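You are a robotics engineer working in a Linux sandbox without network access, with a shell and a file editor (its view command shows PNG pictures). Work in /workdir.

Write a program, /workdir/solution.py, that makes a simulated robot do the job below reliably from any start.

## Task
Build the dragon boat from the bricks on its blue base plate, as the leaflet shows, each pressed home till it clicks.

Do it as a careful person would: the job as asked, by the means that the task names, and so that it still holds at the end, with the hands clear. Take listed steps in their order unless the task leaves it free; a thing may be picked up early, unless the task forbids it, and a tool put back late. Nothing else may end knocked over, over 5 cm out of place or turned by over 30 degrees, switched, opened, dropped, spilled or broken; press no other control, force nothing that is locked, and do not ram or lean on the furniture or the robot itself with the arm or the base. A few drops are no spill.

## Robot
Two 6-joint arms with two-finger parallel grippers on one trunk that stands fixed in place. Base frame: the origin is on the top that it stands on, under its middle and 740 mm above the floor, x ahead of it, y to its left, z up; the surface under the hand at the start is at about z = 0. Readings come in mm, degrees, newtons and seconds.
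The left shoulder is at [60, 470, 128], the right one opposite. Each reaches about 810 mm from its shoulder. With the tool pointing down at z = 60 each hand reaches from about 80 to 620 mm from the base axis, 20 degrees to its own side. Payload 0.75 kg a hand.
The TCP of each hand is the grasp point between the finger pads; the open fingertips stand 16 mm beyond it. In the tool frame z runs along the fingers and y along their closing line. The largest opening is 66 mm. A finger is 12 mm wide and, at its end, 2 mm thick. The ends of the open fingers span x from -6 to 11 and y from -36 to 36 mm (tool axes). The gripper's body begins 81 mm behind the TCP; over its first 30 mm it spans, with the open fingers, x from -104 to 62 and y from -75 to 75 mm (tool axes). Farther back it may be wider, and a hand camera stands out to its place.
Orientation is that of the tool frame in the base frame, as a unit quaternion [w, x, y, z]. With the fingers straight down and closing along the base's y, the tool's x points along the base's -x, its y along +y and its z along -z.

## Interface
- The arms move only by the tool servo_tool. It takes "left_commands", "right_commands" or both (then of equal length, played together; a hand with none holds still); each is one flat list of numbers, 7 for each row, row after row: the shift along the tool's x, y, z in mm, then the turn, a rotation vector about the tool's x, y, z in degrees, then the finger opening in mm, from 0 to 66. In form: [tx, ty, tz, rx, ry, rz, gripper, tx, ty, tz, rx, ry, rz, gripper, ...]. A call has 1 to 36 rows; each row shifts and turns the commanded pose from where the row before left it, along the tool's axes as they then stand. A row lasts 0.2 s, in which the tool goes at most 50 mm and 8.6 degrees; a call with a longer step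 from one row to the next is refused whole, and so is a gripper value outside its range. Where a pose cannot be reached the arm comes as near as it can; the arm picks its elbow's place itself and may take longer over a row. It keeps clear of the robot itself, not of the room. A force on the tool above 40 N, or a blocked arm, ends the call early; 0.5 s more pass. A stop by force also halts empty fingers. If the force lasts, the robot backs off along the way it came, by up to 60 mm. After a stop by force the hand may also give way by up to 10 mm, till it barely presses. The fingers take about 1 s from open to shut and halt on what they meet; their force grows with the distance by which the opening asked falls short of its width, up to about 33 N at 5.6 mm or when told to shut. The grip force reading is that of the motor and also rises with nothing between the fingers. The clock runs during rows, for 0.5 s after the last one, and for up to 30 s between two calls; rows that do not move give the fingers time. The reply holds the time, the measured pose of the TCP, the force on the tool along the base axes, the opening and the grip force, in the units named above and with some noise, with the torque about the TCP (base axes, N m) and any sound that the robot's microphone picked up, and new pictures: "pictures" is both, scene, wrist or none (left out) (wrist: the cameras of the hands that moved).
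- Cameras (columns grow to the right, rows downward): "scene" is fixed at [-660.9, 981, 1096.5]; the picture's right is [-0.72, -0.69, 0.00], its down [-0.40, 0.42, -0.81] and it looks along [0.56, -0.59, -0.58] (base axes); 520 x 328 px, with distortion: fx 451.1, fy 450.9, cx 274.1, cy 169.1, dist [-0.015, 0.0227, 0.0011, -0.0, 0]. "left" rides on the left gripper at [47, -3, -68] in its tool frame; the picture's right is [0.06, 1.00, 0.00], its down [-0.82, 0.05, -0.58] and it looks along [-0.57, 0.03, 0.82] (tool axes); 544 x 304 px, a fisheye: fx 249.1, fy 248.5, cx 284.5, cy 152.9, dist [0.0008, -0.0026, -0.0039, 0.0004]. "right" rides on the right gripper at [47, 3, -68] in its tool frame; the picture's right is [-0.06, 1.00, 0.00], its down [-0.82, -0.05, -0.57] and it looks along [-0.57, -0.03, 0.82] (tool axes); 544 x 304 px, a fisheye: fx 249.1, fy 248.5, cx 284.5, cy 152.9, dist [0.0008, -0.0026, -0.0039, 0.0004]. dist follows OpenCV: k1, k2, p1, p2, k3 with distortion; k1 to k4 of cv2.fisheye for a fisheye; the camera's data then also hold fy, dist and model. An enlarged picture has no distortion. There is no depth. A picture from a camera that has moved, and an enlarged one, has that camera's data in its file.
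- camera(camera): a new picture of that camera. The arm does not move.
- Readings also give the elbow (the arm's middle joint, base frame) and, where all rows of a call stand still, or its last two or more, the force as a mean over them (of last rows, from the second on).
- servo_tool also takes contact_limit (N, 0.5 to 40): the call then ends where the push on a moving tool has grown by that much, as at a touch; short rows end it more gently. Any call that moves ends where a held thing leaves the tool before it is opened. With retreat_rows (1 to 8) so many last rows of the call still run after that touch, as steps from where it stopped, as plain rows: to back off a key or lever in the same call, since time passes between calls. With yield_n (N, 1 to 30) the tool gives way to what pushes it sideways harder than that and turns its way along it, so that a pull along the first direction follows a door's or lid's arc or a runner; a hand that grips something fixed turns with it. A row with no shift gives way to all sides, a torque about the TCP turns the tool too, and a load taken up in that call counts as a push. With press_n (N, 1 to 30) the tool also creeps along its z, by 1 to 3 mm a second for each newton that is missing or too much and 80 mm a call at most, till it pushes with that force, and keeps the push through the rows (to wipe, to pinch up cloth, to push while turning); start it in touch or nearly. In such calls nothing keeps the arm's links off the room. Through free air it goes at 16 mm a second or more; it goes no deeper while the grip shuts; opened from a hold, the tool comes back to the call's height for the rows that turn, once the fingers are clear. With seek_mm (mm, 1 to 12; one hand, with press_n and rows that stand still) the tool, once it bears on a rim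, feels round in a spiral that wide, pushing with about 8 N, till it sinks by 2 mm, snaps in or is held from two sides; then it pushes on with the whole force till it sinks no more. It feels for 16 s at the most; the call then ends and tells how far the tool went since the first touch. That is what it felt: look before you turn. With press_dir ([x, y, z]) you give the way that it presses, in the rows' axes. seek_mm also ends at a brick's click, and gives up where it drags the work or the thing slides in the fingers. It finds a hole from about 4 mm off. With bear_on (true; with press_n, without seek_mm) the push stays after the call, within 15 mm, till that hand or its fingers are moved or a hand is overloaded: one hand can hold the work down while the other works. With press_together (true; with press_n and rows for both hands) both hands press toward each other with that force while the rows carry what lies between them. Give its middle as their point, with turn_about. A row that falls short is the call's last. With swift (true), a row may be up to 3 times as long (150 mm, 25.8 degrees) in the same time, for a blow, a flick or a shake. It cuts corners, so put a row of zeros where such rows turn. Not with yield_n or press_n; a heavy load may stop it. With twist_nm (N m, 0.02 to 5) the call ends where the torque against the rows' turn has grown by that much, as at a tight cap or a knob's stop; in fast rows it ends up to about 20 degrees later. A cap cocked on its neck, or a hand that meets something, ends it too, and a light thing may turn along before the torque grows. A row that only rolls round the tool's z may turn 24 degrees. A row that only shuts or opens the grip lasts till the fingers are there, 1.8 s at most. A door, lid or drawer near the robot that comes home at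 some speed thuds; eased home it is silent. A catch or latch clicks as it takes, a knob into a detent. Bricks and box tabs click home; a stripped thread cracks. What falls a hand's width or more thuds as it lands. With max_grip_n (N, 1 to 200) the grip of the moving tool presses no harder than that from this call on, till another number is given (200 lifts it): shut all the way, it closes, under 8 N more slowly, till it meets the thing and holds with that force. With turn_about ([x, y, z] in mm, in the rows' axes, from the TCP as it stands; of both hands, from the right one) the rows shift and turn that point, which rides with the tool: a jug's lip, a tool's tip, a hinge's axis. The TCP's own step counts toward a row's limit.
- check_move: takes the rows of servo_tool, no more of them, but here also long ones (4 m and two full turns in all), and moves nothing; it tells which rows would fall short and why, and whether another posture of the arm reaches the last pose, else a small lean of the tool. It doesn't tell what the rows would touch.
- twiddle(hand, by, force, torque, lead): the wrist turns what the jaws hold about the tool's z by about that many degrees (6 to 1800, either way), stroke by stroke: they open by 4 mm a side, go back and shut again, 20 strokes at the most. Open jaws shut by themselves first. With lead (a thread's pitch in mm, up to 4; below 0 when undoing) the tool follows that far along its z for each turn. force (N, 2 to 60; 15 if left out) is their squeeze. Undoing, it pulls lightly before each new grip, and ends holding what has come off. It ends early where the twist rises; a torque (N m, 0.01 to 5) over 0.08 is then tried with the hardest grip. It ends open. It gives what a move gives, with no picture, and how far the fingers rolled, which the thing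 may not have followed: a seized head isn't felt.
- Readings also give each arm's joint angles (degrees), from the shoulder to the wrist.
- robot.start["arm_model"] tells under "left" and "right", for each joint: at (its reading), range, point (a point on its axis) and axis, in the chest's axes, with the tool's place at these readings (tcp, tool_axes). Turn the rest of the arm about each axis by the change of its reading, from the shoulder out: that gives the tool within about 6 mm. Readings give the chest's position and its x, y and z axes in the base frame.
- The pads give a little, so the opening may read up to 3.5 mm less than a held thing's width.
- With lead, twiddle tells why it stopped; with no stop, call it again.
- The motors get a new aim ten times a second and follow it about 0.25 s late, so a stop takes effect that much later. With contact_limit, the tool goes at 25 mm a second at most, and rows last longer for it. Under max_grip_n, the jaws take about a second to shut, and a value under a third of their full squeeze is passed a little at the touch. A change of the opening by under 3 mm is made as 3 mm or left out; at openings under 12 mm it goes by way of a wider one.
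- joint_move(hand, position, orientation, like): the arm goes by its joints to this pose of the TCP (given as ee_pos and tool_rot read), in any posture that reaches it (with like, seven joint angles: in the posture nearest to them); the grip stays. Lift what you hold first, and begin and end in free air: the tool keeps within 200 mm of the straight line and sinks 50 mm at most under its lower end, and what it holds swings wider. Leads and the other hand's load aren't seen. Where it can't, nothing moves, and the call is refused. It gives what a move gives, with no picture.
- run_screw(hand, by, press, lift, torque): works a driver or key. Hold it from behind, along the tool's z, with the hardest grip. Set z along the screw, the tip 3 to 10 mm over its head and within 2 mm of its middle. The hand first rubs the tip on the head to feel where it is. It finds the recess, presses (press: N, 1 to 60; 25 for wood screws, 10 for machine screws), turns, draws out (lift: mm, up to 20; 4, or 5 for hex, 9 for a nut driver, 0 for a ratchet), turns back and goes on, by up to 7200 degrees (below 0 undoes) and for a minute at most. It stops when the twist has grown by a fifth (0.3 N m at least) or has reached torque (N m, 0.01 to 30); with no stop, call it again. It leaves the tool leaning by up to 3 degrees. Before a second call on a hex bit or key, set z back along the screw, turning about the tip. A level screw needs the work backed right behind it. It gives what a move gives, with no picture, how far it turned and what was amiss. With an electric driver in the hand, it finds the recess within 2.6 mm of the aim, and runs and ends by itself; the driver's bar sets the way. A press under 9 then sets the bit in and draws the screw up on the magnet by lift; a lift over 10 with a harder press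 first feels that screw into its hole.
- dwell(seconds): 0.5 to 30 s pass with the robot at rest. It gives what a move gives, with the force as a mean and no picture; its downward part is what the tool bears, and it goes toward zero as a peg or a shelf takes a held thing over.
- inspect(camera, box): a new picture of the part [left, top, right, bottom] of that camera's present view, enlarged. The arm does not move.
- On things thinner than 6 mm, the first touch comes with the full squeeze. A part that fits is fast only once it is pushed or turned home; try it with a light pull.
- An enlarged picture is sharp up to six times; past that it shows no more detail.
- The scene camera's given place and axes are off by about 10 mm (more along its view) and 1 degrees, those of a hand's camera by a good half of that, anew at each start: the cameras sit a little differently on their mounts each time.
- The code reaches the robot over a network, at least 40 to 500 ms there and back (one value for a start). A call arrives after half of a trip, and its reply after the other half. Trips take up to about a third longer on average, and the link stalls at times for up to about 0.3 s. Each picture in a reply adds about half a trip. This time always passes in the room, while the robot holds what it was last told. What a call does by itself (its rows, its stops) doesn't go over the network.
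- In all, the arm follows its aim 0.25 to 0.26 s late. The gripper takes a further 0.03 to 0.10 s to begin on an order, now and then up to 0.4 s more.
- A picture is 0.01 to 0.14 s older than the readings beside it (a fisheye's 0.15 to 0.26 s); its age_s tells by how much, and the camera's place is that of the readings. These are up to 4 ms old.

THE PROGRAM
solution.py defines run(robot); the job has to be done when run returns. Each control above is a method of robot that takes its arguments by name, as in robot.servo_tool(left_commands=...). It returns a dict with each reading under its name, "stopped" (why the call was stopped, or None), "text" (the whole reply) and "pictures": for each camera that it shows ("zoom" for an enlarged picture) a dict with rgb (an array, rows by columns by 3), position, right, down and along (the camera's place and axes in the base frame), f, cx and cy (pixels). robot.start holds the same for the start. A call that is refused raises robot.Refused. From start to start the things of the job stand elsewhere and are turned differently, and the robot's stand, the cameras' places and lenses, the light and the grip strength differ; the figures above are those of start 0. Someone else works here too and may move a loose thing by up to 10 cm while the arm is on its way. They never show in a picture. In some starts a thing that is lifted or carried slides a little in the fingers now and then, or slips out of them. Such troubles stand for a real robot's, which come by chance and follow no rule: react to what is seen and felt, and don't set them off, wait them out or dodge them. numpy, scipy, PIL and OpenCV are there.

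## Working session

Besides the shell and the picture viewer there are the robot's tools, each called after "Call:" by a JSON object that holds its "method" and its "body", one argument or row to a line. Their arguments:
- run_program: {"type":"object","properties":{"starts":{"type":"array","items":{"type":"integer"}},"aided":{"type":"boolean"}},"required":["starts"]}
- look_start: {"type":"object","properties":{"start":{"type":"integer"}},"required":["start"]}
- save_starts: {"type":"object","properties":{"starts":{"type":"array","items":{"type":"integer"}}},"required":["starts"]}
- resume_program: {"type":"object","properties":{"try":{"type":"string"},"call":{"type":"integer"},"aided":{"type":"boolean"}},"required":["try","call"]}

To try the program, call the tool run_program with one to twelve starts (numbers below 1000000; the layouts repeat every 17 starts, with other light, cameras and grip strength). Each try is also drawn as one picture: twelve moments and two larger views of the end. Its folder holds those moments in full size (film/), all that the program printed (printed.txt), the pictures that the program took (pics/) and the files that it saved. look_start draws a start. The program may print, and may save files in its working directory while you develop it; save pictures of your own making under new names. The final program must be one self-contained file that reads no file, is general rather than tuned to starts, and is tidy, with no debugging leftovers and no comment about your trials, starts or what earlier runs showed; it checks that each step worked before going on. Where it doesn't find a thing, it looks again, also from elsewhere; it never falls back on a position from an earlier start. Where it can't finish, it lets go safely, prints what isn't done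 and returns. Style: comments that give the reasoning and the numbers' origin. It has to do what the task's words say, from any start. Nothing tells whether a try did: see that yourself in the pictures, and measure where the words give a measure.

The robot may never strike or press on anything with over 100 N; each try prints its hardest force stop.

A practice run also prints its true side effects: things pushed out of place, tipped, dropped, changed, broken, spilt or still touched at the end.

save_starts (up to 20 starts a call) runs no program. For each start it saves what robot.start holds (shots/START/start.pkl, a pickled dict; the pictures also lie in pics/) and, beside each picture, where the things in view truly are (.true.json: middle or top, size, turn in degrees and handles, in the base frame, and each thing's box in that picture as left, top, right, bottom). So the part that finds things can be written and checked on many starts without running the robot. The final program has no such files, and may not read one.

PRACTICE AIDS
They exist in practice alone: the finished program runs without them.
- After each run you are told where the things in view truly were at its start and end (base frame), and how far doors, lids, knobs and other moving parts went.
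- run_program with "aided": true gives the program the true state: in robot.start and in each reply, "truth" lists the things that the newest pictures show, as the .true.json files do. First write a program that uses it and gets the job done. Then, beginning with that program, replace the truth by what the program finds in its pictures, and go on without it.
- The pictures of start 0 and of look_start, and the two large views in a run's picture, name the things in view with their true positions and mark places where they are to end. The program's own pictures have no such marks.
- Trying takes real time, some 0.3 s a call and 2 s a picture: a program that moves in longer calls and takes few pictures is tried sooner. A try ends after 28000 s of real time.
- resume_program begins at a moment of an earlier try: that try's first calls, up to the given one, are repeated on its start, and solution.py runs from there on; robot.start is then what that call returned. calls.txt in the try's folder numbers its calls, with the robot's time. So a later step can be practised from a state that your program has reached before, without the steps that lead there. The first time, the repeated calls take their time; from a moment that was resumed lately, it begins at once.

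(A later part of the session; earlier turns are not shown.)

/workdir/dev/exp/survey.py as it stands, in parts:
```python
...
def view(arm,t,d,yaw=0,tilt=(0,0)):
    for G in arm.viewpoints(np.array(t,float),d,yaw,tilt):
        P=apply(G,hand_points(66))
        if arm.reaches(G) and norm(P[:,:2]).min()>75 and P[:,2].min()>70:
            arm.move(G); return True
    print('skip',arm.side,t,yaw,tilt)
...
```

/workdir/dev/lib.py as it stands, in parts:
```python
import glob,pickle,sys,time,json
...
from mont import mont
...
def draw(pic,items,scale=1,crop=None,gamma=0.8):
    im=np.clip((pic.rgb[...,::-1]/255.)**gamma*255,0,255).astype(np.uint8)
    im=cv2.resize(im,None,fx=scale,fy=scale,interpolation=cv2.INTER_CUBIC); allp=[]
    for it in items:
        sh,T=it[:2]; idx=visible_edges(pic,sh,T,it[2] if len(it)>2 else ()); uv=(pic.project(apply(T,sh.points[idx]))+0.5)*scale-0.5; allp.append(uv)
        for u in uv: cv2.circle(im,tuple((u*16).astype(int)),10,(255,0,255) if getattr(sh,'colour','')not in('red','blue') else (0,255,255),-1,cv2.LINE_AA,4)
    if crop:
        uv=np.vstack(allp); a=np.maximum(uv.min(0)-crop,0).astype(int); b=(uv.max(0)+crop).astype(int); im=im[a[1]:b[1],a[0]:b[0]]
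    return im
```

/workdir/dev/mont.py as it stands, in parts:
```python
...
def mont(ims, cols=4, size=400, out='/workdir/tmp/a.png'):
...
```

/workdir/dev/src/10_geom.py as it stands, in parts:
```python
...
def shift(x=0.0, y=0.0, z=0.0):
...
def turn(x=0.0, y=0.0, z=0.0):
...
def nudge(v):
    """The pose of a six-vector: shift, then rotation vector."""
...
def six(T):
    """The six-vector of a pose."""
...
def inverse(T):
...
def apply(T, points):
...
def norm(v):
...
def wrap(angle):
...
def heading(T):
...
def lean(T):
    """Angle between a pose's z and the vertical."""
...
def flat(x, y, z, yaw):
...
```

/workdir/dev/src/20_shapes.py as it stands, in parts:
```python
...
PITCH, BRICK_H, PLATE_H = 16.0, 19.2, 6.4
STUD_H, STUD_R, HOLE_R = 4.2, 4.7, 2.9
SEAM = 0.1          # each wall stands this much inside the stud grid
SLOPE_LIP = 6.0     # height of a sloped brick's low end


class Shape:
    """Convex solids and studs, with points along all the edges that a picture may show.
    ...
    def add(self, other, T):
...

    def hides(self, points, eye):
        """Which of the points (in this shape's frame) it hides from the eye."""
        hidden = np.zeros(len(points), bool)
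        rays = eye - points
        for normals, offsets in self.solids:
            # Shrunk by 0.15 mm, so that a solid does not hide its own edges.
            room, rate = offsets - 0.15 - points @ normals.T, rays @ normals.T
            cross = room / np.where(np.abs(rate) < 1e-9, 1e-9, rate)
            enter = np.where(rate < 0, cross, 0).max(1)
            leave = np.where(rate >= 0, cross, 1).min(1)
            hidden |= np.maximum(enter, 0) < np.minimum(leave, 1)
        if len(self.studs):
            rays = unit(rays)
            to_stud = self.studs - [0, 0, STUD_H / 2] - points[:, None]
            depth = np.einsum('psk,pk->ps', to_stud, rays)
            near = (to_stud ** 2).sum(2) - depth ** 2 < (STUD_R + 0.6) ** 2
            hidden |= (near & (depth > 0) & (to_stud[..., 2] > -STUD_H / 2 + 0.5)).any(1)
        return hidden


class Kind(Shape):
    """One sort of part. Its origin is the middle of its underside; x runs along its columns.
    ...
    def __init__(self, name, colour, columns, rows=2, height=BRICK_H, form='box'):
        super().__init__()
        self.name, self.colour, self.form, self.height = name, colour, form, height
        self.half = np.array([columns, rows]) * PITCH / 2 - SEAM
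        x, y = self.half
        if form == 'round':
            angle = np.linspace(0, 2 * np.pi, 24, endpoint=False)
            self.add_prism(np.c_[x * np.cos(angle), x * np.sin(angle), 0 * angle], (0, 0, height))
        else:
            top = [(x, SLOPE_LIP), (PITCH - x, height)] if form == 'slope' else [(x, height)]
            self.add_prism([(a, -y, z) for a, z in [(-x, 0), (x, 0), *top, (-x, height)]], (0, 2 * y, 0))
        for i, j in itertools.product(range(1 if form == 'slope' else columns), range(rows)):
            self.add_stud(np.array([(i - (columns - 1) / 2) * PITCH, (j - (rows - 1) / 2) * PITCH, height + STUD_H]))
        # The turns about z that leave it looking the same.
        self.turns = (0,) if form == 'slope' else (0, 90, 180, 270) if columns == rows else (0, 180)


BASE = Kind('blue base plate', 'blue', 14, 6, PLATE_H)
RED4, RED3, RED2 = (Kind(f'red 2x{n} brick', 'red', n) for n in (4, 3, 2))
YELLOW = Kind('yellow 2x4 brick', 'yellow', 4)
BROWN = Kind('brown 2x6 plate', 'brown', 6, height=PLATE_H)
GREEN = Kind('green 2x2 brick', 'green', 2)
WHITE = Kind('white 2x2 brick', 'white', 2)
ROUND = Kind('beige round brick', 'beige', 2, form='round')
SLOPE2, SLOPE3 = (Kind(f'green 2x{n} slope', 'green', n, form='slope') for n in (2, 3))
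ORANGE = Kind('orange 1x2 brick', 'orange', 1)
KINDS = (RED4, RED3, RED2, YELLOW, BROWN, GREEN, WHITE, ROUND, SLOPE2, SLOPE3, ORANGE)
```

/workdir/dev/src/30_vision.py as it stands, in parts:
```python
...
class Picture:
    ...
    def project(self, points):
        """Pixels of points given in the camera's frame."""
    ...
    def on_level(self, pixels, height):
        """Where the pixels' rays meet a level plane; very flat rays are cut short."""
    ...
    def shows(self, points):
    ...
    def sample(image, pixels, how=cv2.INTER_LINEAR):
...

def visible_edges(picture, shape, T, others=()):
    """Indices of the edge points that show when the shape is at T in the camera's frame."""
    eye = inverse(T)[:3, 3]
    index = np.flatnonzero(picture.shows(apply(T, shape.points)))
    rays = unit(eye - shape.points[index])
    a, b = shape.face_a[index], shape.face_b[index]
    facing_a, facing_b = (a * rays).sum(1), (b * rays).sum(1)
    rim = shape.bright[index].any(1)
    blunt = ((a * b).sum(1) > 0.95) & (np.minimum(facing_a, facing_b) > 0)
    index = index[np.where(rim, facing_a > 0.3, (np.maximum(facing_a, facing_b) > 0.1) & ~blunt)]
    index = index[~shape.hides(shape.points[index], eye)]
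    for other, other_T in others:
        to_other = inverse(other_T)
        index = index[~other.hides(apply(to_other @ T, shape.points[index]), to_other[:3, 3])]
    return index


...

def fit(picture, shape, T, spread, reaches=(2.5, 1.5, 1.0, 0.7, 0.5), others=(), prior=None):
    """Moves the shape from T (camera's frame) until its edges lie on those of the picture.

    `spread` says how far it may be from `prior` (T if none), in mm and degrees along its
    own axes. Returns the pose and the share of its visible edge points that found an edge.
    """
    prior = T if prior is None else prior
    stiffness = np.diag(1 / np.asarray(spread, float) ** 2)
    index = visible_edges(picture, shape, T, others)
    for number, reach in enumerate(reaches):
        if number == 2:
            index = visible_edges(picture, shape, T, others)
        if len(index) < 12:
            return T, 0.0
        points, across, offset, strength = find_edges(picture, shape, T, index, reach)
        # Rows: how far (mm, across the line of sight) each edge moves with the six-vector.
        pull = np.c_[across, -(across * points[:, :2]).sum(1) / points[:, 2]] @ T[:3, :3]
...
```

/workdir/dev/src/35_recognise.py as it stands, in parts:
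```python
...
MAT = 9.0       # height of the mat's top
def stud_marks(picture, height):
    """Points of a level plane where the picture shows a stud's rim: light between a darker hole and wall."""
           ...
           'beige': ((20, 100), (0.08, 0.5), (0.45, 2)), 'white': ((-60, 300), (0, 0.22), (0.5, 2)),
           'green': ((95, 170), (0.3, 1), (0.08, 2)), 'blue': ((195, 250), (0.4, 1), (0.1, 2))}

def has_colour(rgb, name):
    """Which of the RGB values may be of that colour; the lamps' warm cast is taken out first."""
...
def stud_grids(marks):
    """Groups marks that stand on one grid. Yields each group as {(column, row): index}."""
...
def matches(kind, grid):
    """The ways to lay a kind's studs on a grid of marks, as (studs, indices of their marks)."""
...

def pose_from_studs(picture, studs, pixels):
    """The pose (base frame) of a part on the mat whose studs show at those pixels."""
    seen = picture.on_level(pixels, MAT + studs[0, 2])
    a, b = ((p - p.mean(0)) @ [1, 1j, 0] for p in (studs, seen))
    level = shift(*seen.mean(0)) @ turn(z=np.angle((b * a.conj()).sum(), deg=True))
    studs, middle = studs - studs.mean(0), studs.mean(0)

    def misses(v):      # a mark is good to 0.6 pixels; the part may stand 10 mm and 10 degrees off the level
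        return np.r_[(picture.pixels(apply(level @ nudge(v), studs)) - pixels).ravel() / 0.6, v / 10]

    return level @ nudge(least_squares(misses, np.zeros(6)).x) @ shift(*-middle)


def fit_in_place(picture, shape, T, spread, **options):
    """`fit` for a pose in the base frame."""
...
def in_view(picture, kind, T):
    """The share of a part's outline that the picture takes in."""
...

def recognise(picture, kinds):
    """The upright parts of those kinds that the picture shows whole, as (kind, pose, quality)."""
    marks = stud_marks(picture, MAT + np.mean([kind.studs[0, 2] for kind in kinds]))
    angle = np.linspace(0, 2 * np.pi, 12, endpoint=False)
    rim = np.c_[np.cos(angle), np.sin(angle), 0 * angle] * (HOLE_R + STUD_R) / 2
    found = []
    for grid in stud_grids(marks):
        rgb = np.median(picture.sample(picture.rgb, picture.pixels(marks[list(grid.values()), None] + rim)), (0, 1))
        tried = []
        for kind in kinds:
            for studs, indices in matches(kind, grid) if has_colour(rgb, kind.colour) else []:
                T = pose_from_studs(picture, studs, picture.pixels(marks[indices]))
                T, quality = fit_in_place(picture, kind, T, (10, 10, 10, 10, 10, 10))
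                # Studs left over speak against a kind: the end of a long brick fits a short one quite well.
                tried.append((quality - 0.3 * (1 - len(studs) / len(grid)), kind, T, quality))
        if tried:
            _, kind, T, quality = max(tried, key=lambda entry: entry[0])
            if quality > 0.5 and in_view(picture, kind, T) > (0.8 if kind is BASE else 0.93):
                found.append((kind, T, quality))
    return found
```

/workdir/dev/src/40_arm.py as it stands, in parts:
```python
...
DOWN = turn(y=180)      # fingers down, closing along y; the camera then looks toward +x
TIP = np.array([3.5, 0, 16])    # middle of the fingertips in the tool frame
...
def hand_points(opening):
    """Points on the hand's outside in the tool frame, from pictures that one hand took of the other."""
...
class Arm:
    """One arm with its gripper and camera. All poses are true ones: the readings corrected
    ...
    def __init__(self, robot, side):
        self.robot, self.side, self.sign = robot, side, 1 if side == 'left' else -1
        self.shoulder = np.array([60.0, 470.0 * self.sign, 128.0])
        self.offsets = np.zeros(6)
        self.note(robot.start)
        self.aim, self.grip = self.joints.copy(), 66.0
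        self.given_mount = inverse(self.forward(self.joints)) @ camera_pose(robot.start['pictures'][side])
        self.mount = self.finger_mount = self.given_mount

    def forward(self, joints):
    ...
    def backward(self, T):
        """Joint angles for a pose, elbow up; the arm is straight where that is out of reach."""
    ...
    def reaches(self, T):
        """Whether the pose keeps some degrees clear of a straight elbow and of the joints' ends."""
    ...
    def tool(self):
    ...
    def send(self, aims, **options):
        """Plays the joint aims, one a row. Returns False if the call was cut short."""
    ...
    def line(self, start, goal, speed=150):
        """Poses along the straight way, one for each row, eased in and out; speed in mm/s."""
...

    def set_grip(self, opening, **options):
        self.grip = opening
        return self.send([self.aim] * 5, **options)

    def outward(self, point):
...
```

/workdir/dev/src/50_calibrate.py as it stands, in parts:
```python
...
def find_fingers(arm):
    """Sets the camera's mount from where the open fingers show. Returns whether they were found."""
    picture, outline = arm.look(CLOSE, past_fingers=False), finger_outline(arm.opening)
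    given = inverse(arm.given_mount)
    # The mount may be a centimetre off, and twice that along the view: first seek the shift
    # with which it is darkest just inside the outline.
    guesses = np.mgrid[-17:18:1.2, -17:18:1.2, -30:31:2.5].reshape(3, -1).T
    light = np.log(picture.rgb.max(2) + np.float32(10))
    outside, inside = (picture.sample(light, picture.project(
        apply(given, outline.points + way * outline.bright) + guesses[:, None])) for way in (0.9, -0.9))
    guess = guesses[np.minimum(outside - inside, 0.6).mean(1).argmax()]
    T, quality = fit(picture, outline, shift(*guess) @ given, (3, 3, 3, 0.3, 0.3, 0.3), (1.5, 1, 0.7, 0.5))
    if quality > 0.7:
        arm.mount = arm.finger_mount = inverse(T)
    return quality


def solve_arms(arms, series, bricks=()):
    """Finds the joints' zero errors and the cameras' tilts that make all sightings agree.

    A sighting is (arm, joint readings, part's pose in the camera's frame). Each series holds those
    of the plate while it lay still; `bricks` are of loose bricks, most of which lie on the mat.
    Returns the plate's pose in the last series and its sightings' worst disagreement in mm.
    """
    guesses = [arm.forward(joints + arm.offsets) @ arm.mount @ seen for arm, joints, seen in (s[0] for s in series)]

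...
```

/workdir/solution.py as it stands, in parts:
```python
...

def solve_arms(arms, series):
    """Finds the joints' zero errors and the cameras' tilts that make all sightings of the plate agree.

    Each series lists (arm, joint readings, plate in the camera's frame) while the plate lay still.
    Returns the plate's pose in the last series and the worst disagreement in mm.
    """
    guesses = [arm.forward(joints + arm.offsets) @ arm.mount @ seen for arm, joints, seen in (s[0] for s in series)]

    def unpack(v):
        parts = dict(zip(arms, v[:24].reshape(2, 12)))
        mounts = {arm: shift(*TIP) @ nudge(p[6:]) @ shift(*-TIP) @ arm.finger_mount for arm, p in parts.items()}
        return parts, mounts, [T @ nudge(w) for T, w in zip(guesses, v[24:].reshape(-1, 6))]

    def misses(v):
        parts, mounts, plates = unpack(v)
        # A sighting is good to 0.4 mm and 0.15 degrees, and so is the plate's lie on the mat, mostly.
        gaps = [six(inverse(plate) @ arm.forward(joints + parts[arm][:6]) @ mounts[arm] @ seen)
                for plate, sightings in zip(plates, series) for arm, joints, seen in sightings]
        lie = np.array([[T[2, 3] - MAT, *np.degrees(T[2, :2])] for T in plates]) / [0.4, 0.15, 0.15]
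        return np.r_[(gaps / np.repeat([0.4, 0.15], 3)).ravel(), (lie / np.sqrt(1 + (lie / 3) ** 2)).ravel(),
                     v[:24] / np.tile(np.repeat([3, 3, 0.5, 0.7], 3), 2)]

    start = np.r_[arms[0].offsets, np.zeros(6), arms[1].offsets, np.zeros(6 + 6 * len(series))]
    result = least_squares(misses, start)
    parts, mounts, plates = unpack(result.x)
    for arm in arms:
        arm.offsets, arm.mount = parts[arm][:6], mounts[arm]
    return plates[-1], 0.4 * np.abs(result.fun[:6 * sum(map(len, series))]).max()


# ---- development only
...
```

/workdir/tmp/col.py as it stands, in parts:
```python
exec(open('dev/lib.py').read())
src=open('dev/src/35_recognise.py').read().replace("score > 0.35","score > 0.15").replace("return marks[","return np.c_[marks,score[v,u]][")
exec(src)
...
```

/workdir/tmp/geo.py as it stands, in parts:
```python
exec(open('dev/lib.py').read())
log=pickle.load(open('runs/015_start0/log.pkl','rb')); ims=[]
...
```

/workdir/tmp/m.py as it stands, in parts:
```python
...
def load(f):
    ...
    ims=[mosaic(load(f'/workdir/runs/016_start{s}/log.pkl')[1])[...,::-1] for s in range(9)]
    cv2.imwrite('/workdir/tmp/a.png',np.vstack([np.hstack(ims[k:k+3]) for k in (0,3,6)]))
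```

```bash
cd /workdir && python - <<'E'
p='dev/src/50_calibrate.py'; s=open(p).read()
a=s.index('def solve_arms')
s=s[:a]+'''def solve_arms(arms, series):
    """Finds the joints' zero errors and the cameras' tilts that make all sightings of the plate agree.

    Each series lists (arm, joint readings, plate in the camera's frame) while the plate lay still.
    Returns the plate's pose in the last series and the worst disagreement in mm.
    """
    guesses = [arm.forward(joints + arm.offsets) @ arm.mount @ seen for arm, joints, seen in (s[0] for s in series)]

    def unpack(v):
        parts = dict(zip(arms, v[:24].reshape(2, 12)))
        mounts = {arm: shift(*TIP) @ nudge(p[6:]) @ shift(*-TIP) @ arm.finger_mount for arm, p in parts.items()}
        return parts, mounts, [T @ nudge(w) for T, w in zip(guesses, v[24:].reshape(-1, 6))]

    def misses(v):
        parts, mounts, plates = unpack(v)
        # A sighting is good to 0.4 mm and 0.15 degrees. The plate lies as level as that, unless it
        # hangs over the mat's edge: so a large tilt stops counting.
        gaps = [six(inverse(plate) @ arm.forward(joints + parts[arm][:6]) @ mounts[arm] @ seen)
                for plate, sightings in zip(plates, series) for arm, joints, seen in sightings]
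        tilts = np.degrees([T[2, :2] for T in plates]).ravel() / 0.15
        return np.r_[(gaps / np.repeat([0.4, 0.15], 3)).ravel(), tilts / np.sqrt(1 + (tilts / 3) ** 2),
                     [(T[2, 3] - MAT) / 0.5 for T in plates], v[:24] / np.tile(np.repeat([3, 3, 0.5, 0.7], 3), 2)]

    start = np.r_[arms[0].offsets, np.zeros(6), arms[1].offsets, np.zeros(6 + 6 * len(series))]
    result = least_squares(misses, start)
    parts, mounts, plates = unpack(result.x)
    for arm in arms:
        arm.offsets, arm.mount = parts[arm][:6], mounts[arm]
    return plates[-1], 0.4 * np.abs(result.fun[:6 * sum(map(len, series))]).max()
'''
s=s.replace("    return quality\n","    return quality > 0.7\n")
open(p,'w').write(s)
p='dev/src/20_shapes.py'; s=open(p).read()
s=s.replace("self.name, self.colour, self.form, self.height = name, colour, form, height","self.name, self.colour, self.columns, self.form, self.height = name, colour, columns, form, height")
s+='''
# The leaflet's steps 2 to 9: each brick with the first of the plate's 14 columns that it covers.
# All stand on the two middle rows, but the brown oars lie crosswise. The head is at +x.
LEAFLET = ((RED4, 2), (RED2, 6), (RED4, 8),
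           (YELLOW, 1), (YELLOW, 5), (YELLOW, 9),
           (BROWN, 4), (BROWN, 7),
           (GREEN, 1), (WHITE, 4), (WHITE, 7), (GREEN, 11),
           (SLOPE2, 1), (ROUND, 4), (ROUND, 7), (GREEN, 11),
           (ORANGE, 1), (RED3, 11),
           (SLOPE3, 11),
           (ORANGE, 11))


def leaflet_slots():
    """Each brick with its pose in the plate's frame."""
    tops, slots = np.full(BASE.columns, PLATE_H), []
    for kind, first in LEAFLET:
        width, yaw = (2, 90) if kind is BROWN else (kind.columns, 0)
        level = tops[first:first + width].max()
        tops[first:first + width] = level + kind.height
        slots.append((kind, flat((first + (width - BASE.columns) / 2) * PITCH, 0, level, yaw)))
    return slots
'''
open(p,'w').write(s)
p='dev/src/35_recognise.py'; s=open(p).read()
s=s.replace("""'blue': ((195, 250), (0.4, 1), (0.1, 2))}""","""'blue': ((195, 250), (0.4, 1), (0.1, 2)),
           'grey': ((-60, 300), (0, 0.22), (0.15, 2))}""")
a=s.index('def recognise(')
s=s[:a]+'''def rim_colours(picture, marks):
    """The colours round each mark's rim."""
    angle = np.linspace(0, 2 * np.pi, 12, endpoint=False)
    rim = np.c_[np.cos(angle), np.sin(angle), 0 * angle] * (HOLE_R + STUD_R) / 2
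    return picture.sample(picture.rgb, picture.pixels(marks[:, None] + rim))


def recognise(picture, kinds, floor=MAT, known=np.zeros((0, 3))):
    """The upright parts of those kinds that the picture shows whole, as (kind, pose, quality).

    They are sought at about the height `floor`; the studs at the points `known` are passed over.
    """
    height = floor + np.mean([kind.studs[0, 2] for kind in kinds])
    marks = stud_marks(picture, height)
    marks = marks[np.all(norm(marks[:, None] - picture.on_level(picture.pixels(known), height)) > 2.5, axis=1)]
    found = []
    for grid in stud_grids(marks):
        rgb = np.median(rim_colours(picture, marks[list(grid.values())]), (0, 1))
        tried = []
        for kind in kinds:
            for studs, indices in matches(kind, grid) if has_colour(rgb, kind.colour) else []:
                T = pose_from_studs(picture, studs, picture.pixels(marks[indices]), floor)
                T, quality = fit_in_place(picture, kind, T, (10, 10, 10, 10, 10, 10))
                # Studs left over speak against a kind: the end of a long brick fits a short one quite well.
                tried.append((quality - 0.3 * (1 - len(studs) / len(grid)), kind, T, quality))
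        if tried:
            _, kind, T, quality = max(tried, key=lambda entry: entry[0])
            if quality > 0.5 and in_view(picture, kind, T) > (0.8 if kind is BASE else 0.93):
                found.append((kind, T, quality))
    return found
'''
s=s.replace('''def pose_from_studs(picture, studs, pixels):
    """The pose (base frame) of a part on the mat whose studs show at those pixels."""
    seen = picture.on_level(pixels, MAT + studs[0, 2])''','''def pose_from_studs(picture, studs, pixels, floor):
    """The pose (base frame) of a part at about the height `floor` whose studs show at those pixels."""
    seen = picture.on_level(pixels, floor + studs[0, 2])''')
open(p,'w').write(s)
E
cat > dev/src/60_scene.py <<'E'


# ---------------------------------------------------------------- the scene
MAT_HALF = np.array([160.0, 380.0])     # half the mat's depth and width, from pictures


def inside(T, half, points):
    """How far (mm) points lie inside the rectangle of that half size about T; negative outside."""
    return (half - np.abs(apply(inverse(T), points)[..., :2])).min(-1)


def like(T, kind, other):
    """Of the poses in which a part looks as it does at T, the one turned most like `other`."""
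    return max((T @ turn(z=a) for a in kind.turns), key=lambda X: X[:3, 0] @ other[:3, 0])


def find_mat(pictures):
    """The pose of the mat-sized rectangle that takes in most grey and least else."""
    cell, found = 4, []
    grid = np.mgrid[0:700:cell, -600:600:cell, MAT:MAT + 1].reshape(3, 700 // cell, -1).transpose(1, 2, 0)
    greys = [has_colour(picture.rgb, 'grey').astype(np.float32) * 2 - 1 for picture in pictures]
    for yaw in np.arange(-4, 4.1, 0.5):     # the robot stands nearly square to the table
        votes, looks = 0, 1e-3
        for picture, grey in zip(pictures, greys):
            points = apply(inverse(picture.eye) @ turn(z=yaw), grid)
            shown = picture.shows(points)
            votes, looks = votes + shown * picture.sample(grey, picture.project(points)), looks + shown
        size = tuple(int(2 * half / cell) + 1 for half in MAT_HALF[::-1])
        share = cv2.blur(votes / looks, size, borderType=cv2.BORDER_CONSTANT)
        found.append((share.max(), turn(z=yaw) @ shift(*grid.reshape(-1, 3)[share.argmax()])))
    return max(found, key=lambda entry: entry[0])[1]


class Part:
    """A loose brick where it was last seen."""

    def __init__(self, kind, T):
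        self.kind, self.T = kind, T

    @property
    def middle(self):
        return apply(self.T, [0, 0, self.kind.height / 2])


class Scene:
    """What is where, as last seen. `built` and `todo` list kinds with their poses on the plate."""

    def __init__(self):
        self.plate = self.mat = None
        self.loose, self.built, self.todo = [], [], leaflet_slots()
        self.boat, self.bricks = Shape().add(BASE, np.eye(4)), Shape()

    def add_built(self):
        self.built.append(self.todo.pop(0))
        self.boat.add(*self.built[-1])
        self.bricks.add(*self.built[-1])

    def of_kind(self, kind):
        return [part for part in self.loose if part.kind is kind]

    def wanted(self, kind):
        return sum(other is kind for other, _ in self.todo)

    def obstacles(self, skip=None):
        """Boxes round all that a hand must keep off, as (poses of their middles, half sizes)."""
        boxes = [(np.eye(4), [50, 50, 1000])]      # the robot's mast
        parts = [(part.kind, part.T) for part in self.loose if part is not skip]
        if self.mat is not None:
            # The leaflet's board stands 12 mm behind the mat and leans back by 30 degrees.
            boxes.append((self.mat @ shift(MAT_HALF[0] + 12, 0, 0) @ turn(y=30) @ shift(x=50), [50, 320, 330]))
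        if self.plate is not None and skip is not self.boat:
            parts += [(BASE, self.plate)] + [(kind, self.plate @ slot) for kind, slot in self.built]
        for kind, T in parts:
            half_height = (kind.height + STUD_H) / 2
            boxes.append((T @ shift(z=half_height), [*kind.half, half_height]))
        return np.array([T for T, _ in boxes]), np.array([half for _, half in boxes], float)

    def room(self, poses, points, skip=None):
        """For each pose, how near (mm) the points riding on it come to any obstacle; negative inside one."""
        boxes, halves = self.obstacles(skip)
        rooms = []
        for T in poses:
            gaps = np.abs((apply(T, points) - boxes[:, None, :3, 3]) @ boxes[:, :3, :3]) - halves[:, None]
            rooms.append((norm(np.maximum(gaps, 0)) + np.minimum(gaps.max(2), 0)).min())
        return np.array(rooms)

    def note_bricks(self, picture, floor=MAT):
        """Brings the loose bricks up to date from a picture."""
        kinds = [kind for kind in KINDS if self.wanted(kind)]
        found = recognise(picture, kinds, floor, apply(self.plate, self.boat.studs))
        for new in (Part(kind, T) for kind, T, quality in sorted(found, key=lambda entry: entry[2])):
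            if self.built and self.bricks.holds(apply(inverse(self.plate), new.middle)):
                continue
            # Two bricks' middles are never nearer than the 16 mm that the slimmest is wide.
            self.loose = [part for part in self.loose if norm(part.middle - new.middle) > 14] + [new]
            # One more than the leaflet needs means that the one seen longest ago has been moved.
            for part in self.of_kind(new.kind)[:-self.wanted(new.kind)]:
                self.loose.remove(part)

    def blue_match(self, picture, plate, pixels, blue):
        """How well the pixels that are blue agree with the plate lying at that pose (0 to 1)."""
        points = apply(inverse(plate), picture.on_level(pixels, plate[2, 3] + PLATE_H))
        bare = inside(np.eye(4), BASE.half, points) > 0
        bare[bare] = ~self.bricks.hides(points[bare], apply(inverse(plate), picture.eye[:3, 3]))
        return (bare & blue).sum() / max((bare | blue).sum(), 1)

    def grid_guess(self, picture):
        """A level pose near the plate's last one that lines up with the blue studs now in view."""
        marks = stud_marks(picture, self.plate[2, 3] + BASE.studs[0, 2])
        marks = marks[has_colour(np.median(rim_colours(picture, marks), 1), 'blue')] if len(marks) else marks
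        level = flat(*self.plate[:3, 3], heading(self.plate))
        spots = apply(inverse(level), marks) @ [1, 1j, 0]
        steps = (spots[:, None] - spots).ravel()
        # Fourth powers make the steps to all four neighbours point the same way.
        twist = np.angle((steps[np.abs(np.abs(steps) - PITCH) < 2] ** 4).sum(), deg=True) / 4
        level = level @ turn(z=twist)
        phases = np.exp(2j * np.pi * (apply(inverse(level), marks)[:, :2] / PITCH - 0.5)).sum(0)
        return level @ shift(*np.angle(phases) / (2 * np.pi) * PITCH)

    def note_boat(self, picture, others=()):
        """Brings the plate's pose up to date from a picture. Returns whether the picture shows it."""
        pixels = np.argwhere(picture.free[::8, ::8])[:, ::-1] * 8
        blue = has_colour(picture.rgb[pixels[:, 1], pixels[:, 0]], 'blue')
        if blue.sum() < 60:
            return False
        for guess in (lambda: self.plate, lambda: self.grid_guess(picture)):
            T, quality = fit_in_place(picture, self.boat, guess(), (5, 5, 5, 3, 3, 3), others=others)
            # The studs fit just as well a whole pitch off; the blue outline tells which place is right.
            for _ in range(12):
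                tries = [T @ shift(i * PITCH, j * PITCH) for i, j in ((0, 0), (1, 0), (-1, 0), (0, 1), (0, -1))]
                match = [self.blue_match(picture, X, pixels, blue) for X in tries]
                if max(match) < match[0] + 0.01:
                    break
                T, quality = fit_in_place(picture, self.boat, tries[np.argmax(match)], (5, 5, 5, 3, 3, 3), others=others)
            if quality > 0.6 and match[0] > 0.7:
                self.plate = T
                return True
        return False
E
python - <<'E'
p='/workdir/dev/src/20_shapes.py'; s=open(p).read()
s=s.replace('''    def hides(self, points, eye):''','''    def holds(self, point):
        """Whether the point lies in one of the solids."""
        return any(np.all(normals @ point < offsets + SEAM) for normals, offsets in self.solids)

    def hides(self, points, eye):''')
open(p,'w').write(s)
E
cat > tmp/s.py <<'E'
import sys; sys.path.insert(0,'/workdir/tmp')
from m import *
out={}
for f in sorted(glob.glob('/workdir/runs/016_start[0-46-8]/log.pkl')+glob.glob('/workdir/runs/017_start*/log.pkl')):
    s=int(f.split('start')[1].split('/')[0]); plate,pics=load(f); sc=Scene(); sc.plate=plate if np.sin(np.radians(heading(plate)))<0 else plate@turn(z=180)
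    t=time.time(); sc.mat=find_mat(pics); t1=time.time()
    for p in pics: sc.note_bricks(p)
    print(s,'mat',six(sc.mat)[[0,1,5]],'n',len(sc.loose),[k.name for k in KINDS if len(sc.of_kind(k))!=sc.wanted(k)],'%.1f %.1f'%(t1-t,time.time()-t1),[round(lean(p.T)) for p in sc.loose if lean(p.T)>4])
    out[s]=(sc.plate,sc.mat,[(KINDS.index(p.kind),p.T) for p in sc.loose])
pickle.dump(out,open('/workdir/tmp/maps.pkl','wb'))
E
python tmp/s.py
```

```text
0 mat [327.99  -2.86  -0.5 ] n 20 [] 0.7 2.8 []
1 mat [324.   0.   0.] n 19 ['brown 2x6 plate'] 0.7 2.6 [15]
2 mat [323.95   5.65   1.  ] n 20 [] 0.6 2.3 []
3 mat [304.09  -2.69   1.  ] n 20 [] 0.7 2.8 []
4 mat [316. -52.   0.] n 20 [] 0.6 2.5 []
6 mat [316.   0.   0.] n 20 [] 0.6 2.5 []
7 mat [320.   0.   0.] n 19 ['orange 1x2 brick'] 0.7 2.5 [15]
8 mat [312.  20.   0.] n 20 [] 0.6 2.4 []
11 mat [ 326.27 -101.71   -1.  ] n 20 [] 0.6 2.9 []
16 mat [315.18 -49.51  -1.  ] n 19 ['green 2x2 brick'] 0.6 2.6 [17, 5]
5 mat [312.13  13.28  -0.5 ] n 20 [] 0.6 2.6 []
7 mat [324.02   1.17  -0.5 ] n 19 ['orange 1x2 brick'] 0.7 2.4 [15]
9 mat [316.   4.   0.] n 20 [] 0.6 2.5 [16, 7]
```

```bash
cd /workdir && cat > tmp/s2.py <<'E'
import sys; sys.path.insert(0,'/workdir/tmp')
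from m import *
ims=[]
for f,P in (('016_start1',(150,-214,11)),('017_start16',(151,213,18))):
    plate,pics=load(f'/workdir/runs/{f}/log.pkl')
    for p in pics:
        if p.shows(apply(inverse(p.eye),[P]))[0]:
            r=recognise(p,KINDS); im=draw(p,[(k,inverse(p.eye)@T) for k,T,q in r])
            for u in p.pixels(stud_marks(p,31)): cv2.circle(im,tuple(u.astype(int)),3,(0,255,255),-1)
            ims.append(im)
mont(ims,4,400)
E
python tmp/s2.py
```

```text
(no output)
```

View /workdir/tmp/a.png

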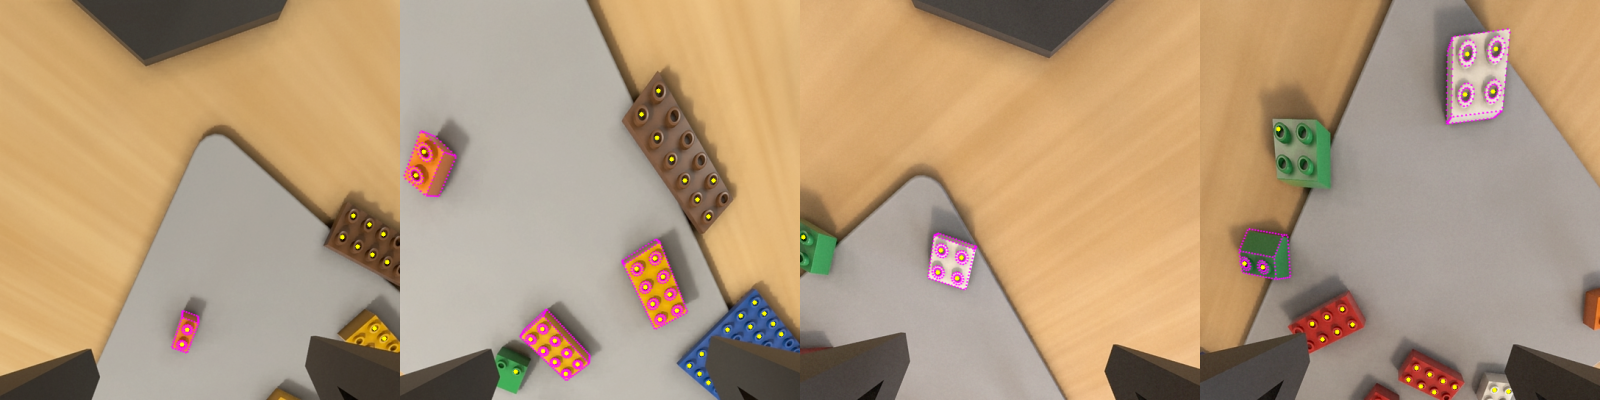

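```bash
cd /workdir && python - <<'E'
p='dev/src/30_vision.py'; s=open(p).read()
s=s.replace("def visible_edges(picture, shape, T, others=()):","def visible_edges(picture, shape, T):")
s=s.replace('''    index = index[~shape.hides(shape.points[index], eye)]
    for other, other_T in others:
        to_other = inverse(other_T)
        index = index[~other.hides(apply(to_other @ T, shape.points[index]), to_other[:3, 3])]
    return index
''','''    return index[~shape.hides(shape.points[index], eye)]
''')
s=s.replace("others=(), prior=None","prior=None").replace("visible_edges(picture, shape, T, others)","visible_edges(picture, shape, T)")
open(p,'w').write(s)
p='dev/lib.py'; s=open(p).read()
s=s.replace("visible_edges(pic,sh,T,it[2] if len(it)>2 else ())","visible_edges(pic,sh,T)")
open(p,'w').write(s)
p='dev/src/20_shapes.py'; s=open(p).read()
s=s.replace('''    def holds(self, point):''','''    @property
    def extremes(self):
        """Points whose hull takes in the whole shape, with its studs."""
        return np.vstack([self.corners, *(self.studs + STUD_R * np.array(way) for way in SIDEWAYS)])

    def holds(self, point):''')
s=s.replace('''SLOPE_LIP = 6.0     # height of a sloped brick's low end
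''','''SLOPE_LIP = 6.0     # height of a sloped brick's low end
SIDEWAYS = ((1, 0, 0), (-1, 0, 0), (0, 1, 0), (0, -1, 0))
''')
open(p,'w').write(s)
p='dev/src/60_scene.py'; s=open(p).read()
a=s.index('    def note_boat(')
s=s[:a]+'''    def plate_guesses(self, picture):
        if not self.built:
            for _, T, _ in recognise(picture, [BASE]):
                yield like(T, BASE, turn(z=-90) if self.plate is None else self.plate)
        if self.plate is not None:
            yield self.plate
            yield self.grid_guess(picture)

    def note_boat(self, picture):
        """Brings the plate's pose up to date from a picture. Returns whether the picture shows it."""
        pixels = np.argwhere(picture.free[::8, ::8])[:, ::-1] * 8
        blue = has_colour(picture.rgb[pixels[:, 1], pixels[:, 0]], 'blue')
        for T in self.plate_guesses(picture) if blue.sum() > 60 else ():
            # The studs fit just as well a whole pitch off; the blue outline tells which place is right.
            for _ in range(12):
                T, quality = fit_in_place(picture, self.boat, T, (5, 5, 5, 3, 3, 3))
                tries = [T] + [T @ shift(*PITCH * np.array(way)) for way in SIDEWAYS]
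                match = [self.blue_match(picture, X, pixels, blue) for X in tries]
                if max(match) < match[0] + 0.01:
                    break
                T = tries[np.argmax(match)]
            if quality > 0.6 and match[0] > 0.7:
                self.plate = T
                return True
        return False
'''
s=s.replace('''class Part:
    """A loose brick where it was last seen."""

    def __init__(self, kind, T):
        self.kind, self.T = kind, T

    @property
    def middle(self):
        return apply(self.T, [0, 0, self.kind.height / 2])


''','')
open(p,'w').write(s)
p='dev/src/20_shapes.py'; s=open(p).read()
s=s.replace('''BASE = Kind(''','''class Part:
    """A part with its pose: in the base frame while it lies loose, in the tool frame while it is held."""

    def __init__(self, kind, T):
        self.kind, self.T = kind, T

    @property
    def middle(self):
        return apply(self.T, [0, 0, self.kind.height / 2])


BASE = Kind(''')
open(p,'w').write(s)
p='dev/src/40_arm.py'; s=open(p).read()
s=s.replace("self.aim, self.grip = self.joints.copy(), 66.0","self.aim, self.grip, self.load = self.joints.copy(), 66.0, None")
s=s.replace('''    def set_grip(self, opening, **options):
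        self.grip = opening
        return self.send([self.aim] * 5, **options)
''','''    def set_grip(self, opening):
        self.grip = opening
        self.send([self.aim] * 5)

    def back_off(self, height=35):
        """Rises from a press, however deep that has left the aim; in free air aim and reading agree again."""
        start = self.forward(self.aim)
        self.send([self.backward(T) for T in self.line(start, shift(z=height) @ start, 50)])
        self.aim = self.joints.copy()
''')
open(p,'w').write(s)
E
cat > dev/src/70_plan.py <<'E'


# ---------------------------------------------------------------- planning
ABOVE = 30      # height from which a brick is lined up: its underside clears a neighbour's studs (23.4)


def grip_at(point, yaw=0):
    """The tool's pose in a part's frame, with the fingertips coming straight down to that point."""
    return flat(*point, yaw) @ DOWN @ shift(*-TIP)


def grips_on(kind):
    """The two ways to hold a brick for pressing: across its two rows, over the middle of what bears it.

    The tips stay above the studs beside its place; only the thin oars have to be taken lower.
    """
    point = (-PITCH / 2 if kind.columns == 3 else 0, 0, 2.5 if kind is BROWN else 7)
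    return [grip_at(point, yaw) for yaw in (0, 180)]


def can_work(arm, G, above=ABOVE):
    """Whether the arm reaches a tool pose and the way down to it."""
    return arm.reaches(G) and arm.reaches(shift(z=above) @ G)


def opening_for(scene, G, width, part):
    """The widest opening, up to 8 mm a side, that leaves the hand clear of other things, and the room left."""
    for opening in np.minimum(width + np.array([16, 12, 9, 6, 4]), 66):
        room = scene.room([G, G @ shift(z=-15)], hand_points(opening), part).min()
        if room > 2.5:
            break
    return opening, room


def holds(arms, kind, T):
    """Yields (arm, the part's pose as the grip sees it, grip) for each way to take a brick lying at T."""
    for arm, angle, grip in itertools.product(arms, kind.turns, grips_on(kind)):
        if can_work(arm, T @ turn(z=angle) @ grip, 45):
            yield arm, T @ turn(z=angle), grip


def choose_hold(scene, arms, parts, place=None):
    """The best (arm, part, pose, grip) for taking one of the parts to that place; None if none is in reach."""
    options = []
    for part in parts:
        for arm, T, grip in holds(arms, part.kind, part.T):
            room = opening_for(scene, T @ grip, 2 * part.kind.half[1], part)[1]
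            # In rising order of weight: little wrist roll, the arm nearer to the place, the brick nearer
            # to that arm, room for the fingers, no need to pass it on, and a brick that fell on the plate.
            cost = abs(arm.backward(T @ grip)[5]) / 50 + norm(T[:3, 3] - arm.shoulder) / 100 + 10 * max(0, 2.5 - room)
            if place is not None:
                cost += norm(place[:3, 3] - arm.shoulder) / 10 + 40 * (not can_work(arm, place @ grip))
                cost -= 200 * (inside(scene.plate, BASE.half, part.middle) > 0)
            options.append((cost, (arm, part, T, grip)))
    return min(options, key=lambda option: option[0])[1] if options else None


def lies_well(scene, plate):
    """Whether the plate lies level with the mat under the boat's whole keel and 28 mm round it, so that
    no press can tip it."""
    keel = apply(plate, [[x, 0, 0] for x in (-6 * PITCH, 6 * PITCH)])
    return lean(plate) < 2.5 and inside(scene.mat, MAT_HALF, keel).min() > 28


def in_the_way(scene, plate):
    """The loose bricks that are within 8 mm of the plate's outline, were it to lie there."""
    return [part for part in scene.loose
            if inside(plate, BASE.half, apply(part.T, part.kind.points[::3])).max() > -8]


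def choose_berth(scene):
    """A new pose for the plate: near the old one, between the arms, with few bricks to be cleared away."""
    options = []
    for x, y, yaw in itertools.product(range(180, 330, 6), range(-120, 121, 10), range(-120, -59, 6)):
        T = flat(x, y, MAT, yaw)
        if lies_well(scene, T @ shift(y=6)) and lies_well(scene, T @ shift(y=-6)):
            cost = norm(T[:2, 3] - scene.plate[:2, 3]) + 1.5 * abs(y) + abs(yaw + 90) / 2
            options.append((cost + abs(wrap(2 * (yaw - heading(scene.plate)))) / 4, T))
    options.sort(key=lambda option: option[0])
    return min(options[:600], key=lambda option: option[0] + 80 * len(in_the_way(scene, option[1])))[1]


def free_spots(scene, kind, near, berth=None):
    """Yields level poses on the mat where the kind touches nothing, those nearest to a point first."""
    x, y = np.mgrid[-MAT_HALF[0]:MAT_HALF[0]:10, -MAT_HALF[1]:MAT_HALF[1]:10]
    points = apply(scene.mat, np.c_[x.ravel(), y.ravel(), 0 * x.ravel()])
    outline = kind.points[~kind.bright.any(1) & (kind.points[:, 2] < 0.1)] + [0, 0, 3]
    for point in points[np.argsort(norm(points - near))]:
        if scene.room([shift(*point)], [[0, 0, 3]])[0] > kind.half.min() + 6:
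            for T in (flat(*point, yaw) for yaw in range(0, 360, 30)):
                if (inside(scene.mat, MAT_HALF, apply(T, outline / 2)).min() > 8 and scene.room([T], outline)[0] > 6
                        and (berth is None or inside(berth, BASE.half, apply(T, outline)).max() < -12)):
                    yield T


def choose_spot(scene, arms, arm, berth=None):
    """Where to put down the brick that the arm holds: best where an arm can take it straight to its place."""
    kind, held = arm.load.kind, arm.load.T
    place = (scene.plate if berth is None else berth) @ next(slot for other, slot in scene.todo if other is kind)
    width, second_best = 2 * kind.half[1], None
    for T in free_spots(scene, kind, arm.tool[:3, 3], berth):
        G = T @ inverse(held)
        if can_work(arm, G) and scene.room([G], hand_points(width + 8))[0] > 4:
            if any(can_work(other, place @ grip) and scene.room([X @ grip], hand_points(width + 8))[0] > 4
                   for other, X, grip in holds(arms, kind, T)):
                return T
            if second_best is None or norm(T[:3, 3] - place[:3, 3]) < norm(second_best[:3, 3] - place[:3, 3]):
                second_best = T
    return second_best
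E
cat > tmp/p.py <<'E'
import sys; sys.path.insert(0,'/workdir/dev')
from lib import *
maps=pickle.load(open('/workdir/tmp/maps.pkl','rb'))
arms=[]
for k,side in enumerate(('left','right')):
    a=Arm.__new__(Arm); a.side=side; a.sign=1-2*k; a.shoulder=np.array([60.,470*a.sign,128]); a.offsets=np.zeros(6); arms.append(a)
def carry(sc,hold,berth=None):
    arm,part,T,grip=hold; sc.loose.remove(part); arm.load=Part(part.kind,inverse(grip)); arm.joints=arm.backward(T@grip)
    S=choose_spot(sc,arms,arm,berth); sc.loose.append(Part(part.kind,S)); return '%s>(%.0f,%.0f)'%(part.kind.name,*S[:2,3])
for s,(plate,mat,loose) in sorted(maps.items()):
    t=time.time(); sc=Scene(); sc.plate,sc.mat=plate,mat; sc.loose=[Part(KINDS[k],T) for k,T in loose]; txt=[]
    if not lies_well(sc,plate):
        B=choose_berth(sc); txt.append('berth %s'%six(B)[[0,1,5]].round())
        for p in in_the_way(sc,B): txt.append('clear '+carry(sc,choose_hold(sc,arms,[p]),B))
        sc.plate=B
    while sc.todo:
        kind,slot=sc.todo[0]
        for n in range(4):
            h=choose_hold(sc,arms,sc.of_kind(kind),sc.plate@slot)
            if h is None: txt.append('NONE '+kind.name+str([p.middle.round() for p in sc.of_kind(kind)])); break
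            o,r=opening_for(sc,h[2]@h[3],31.8,h[1])
            if o<40: txt.append('tight %s %.0f %.1f'%(kind.name,o,r))
            if can_work(h[0],sc.plate@slot@h[3]): sc.loose.remove(h[1]); txt.append(h[0].side[0]); break
            txt.append('relay '+carry(sc,h))
        sc.add_built()
    print(s,' '.join(txt),'%.0fs'%(time.time()-t))
E
python tmp/p.py
```

```text
0 l r l l r r r r l l l r l r r relay green 2x2 brick>(348,37) r l relay red 2x3 brick>(398,17) r r r 4s
1 berth [246. -10. -60.] l r l l r r NONE brown 2x6 plate[array([453., -29.,  13.])] NONE brown 2x6 plate[array([453., -29.,  13.])] l l l r l l l relay green 2x2 brick>(334,50) r tight orange 1x2 brick 38 2.8 l relay red 2x3 brick>(304,70) r r r 19s
2 l r l r r r r r l l NONE white 2x2 brick[array([464.,  18.,  18.])] r l l l relay green 2x2 brick>(374,27) r l r r r 6s
3 l r l l r r r r l l l r l l r r l relay red 2x3 brick>(414,-1) r tight green 2x3 slope 36 0.7 r r 1s
4 berth [204.   0. -96.] l r l r r r r r l l r r l r r l l l relay green 2x3 slope>(416,-2) r r 2s
5 l r l l r r r r l l l r l l l r l l l r 0s
6 l r l relay yellow 2x4 brick>(266,-80) l r r r r l l l r l l l l l tight red 2x3 brick 36 1.7 l l r 16s
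7 l r l l r r r r l l l l l l NONE beige round brick[array([443.,  -8.,  24.])] relay green 2x2 brick>(394,11) r l r tight green 2x3 slope 36 0.0 r NONE orange 1x2 brick[] 14s
8 berth [192.  10. -90.] l r l r r r r r l l l r l l r l l l r r 1s
9 berth [192.   0. -90.] l l l l r r r r l l l r l l l l l relay red 2x3 brick>(296,74) r r r 2s
11 berth [204.   0. -90.] clear orange 1x2 brick>(279,29) clear brown 2x6 plate>(226,-140) l r l r r r tight brown 2x6 plate 36 2.9 r r l l l r l l r r tight orange 1x2 brick 36 2.2 l r r r 2s
16 berth [192. -50. -90.] l r l l r r r r l l l r l r l NONE green 2x2 brick[] l r r r 1s
```

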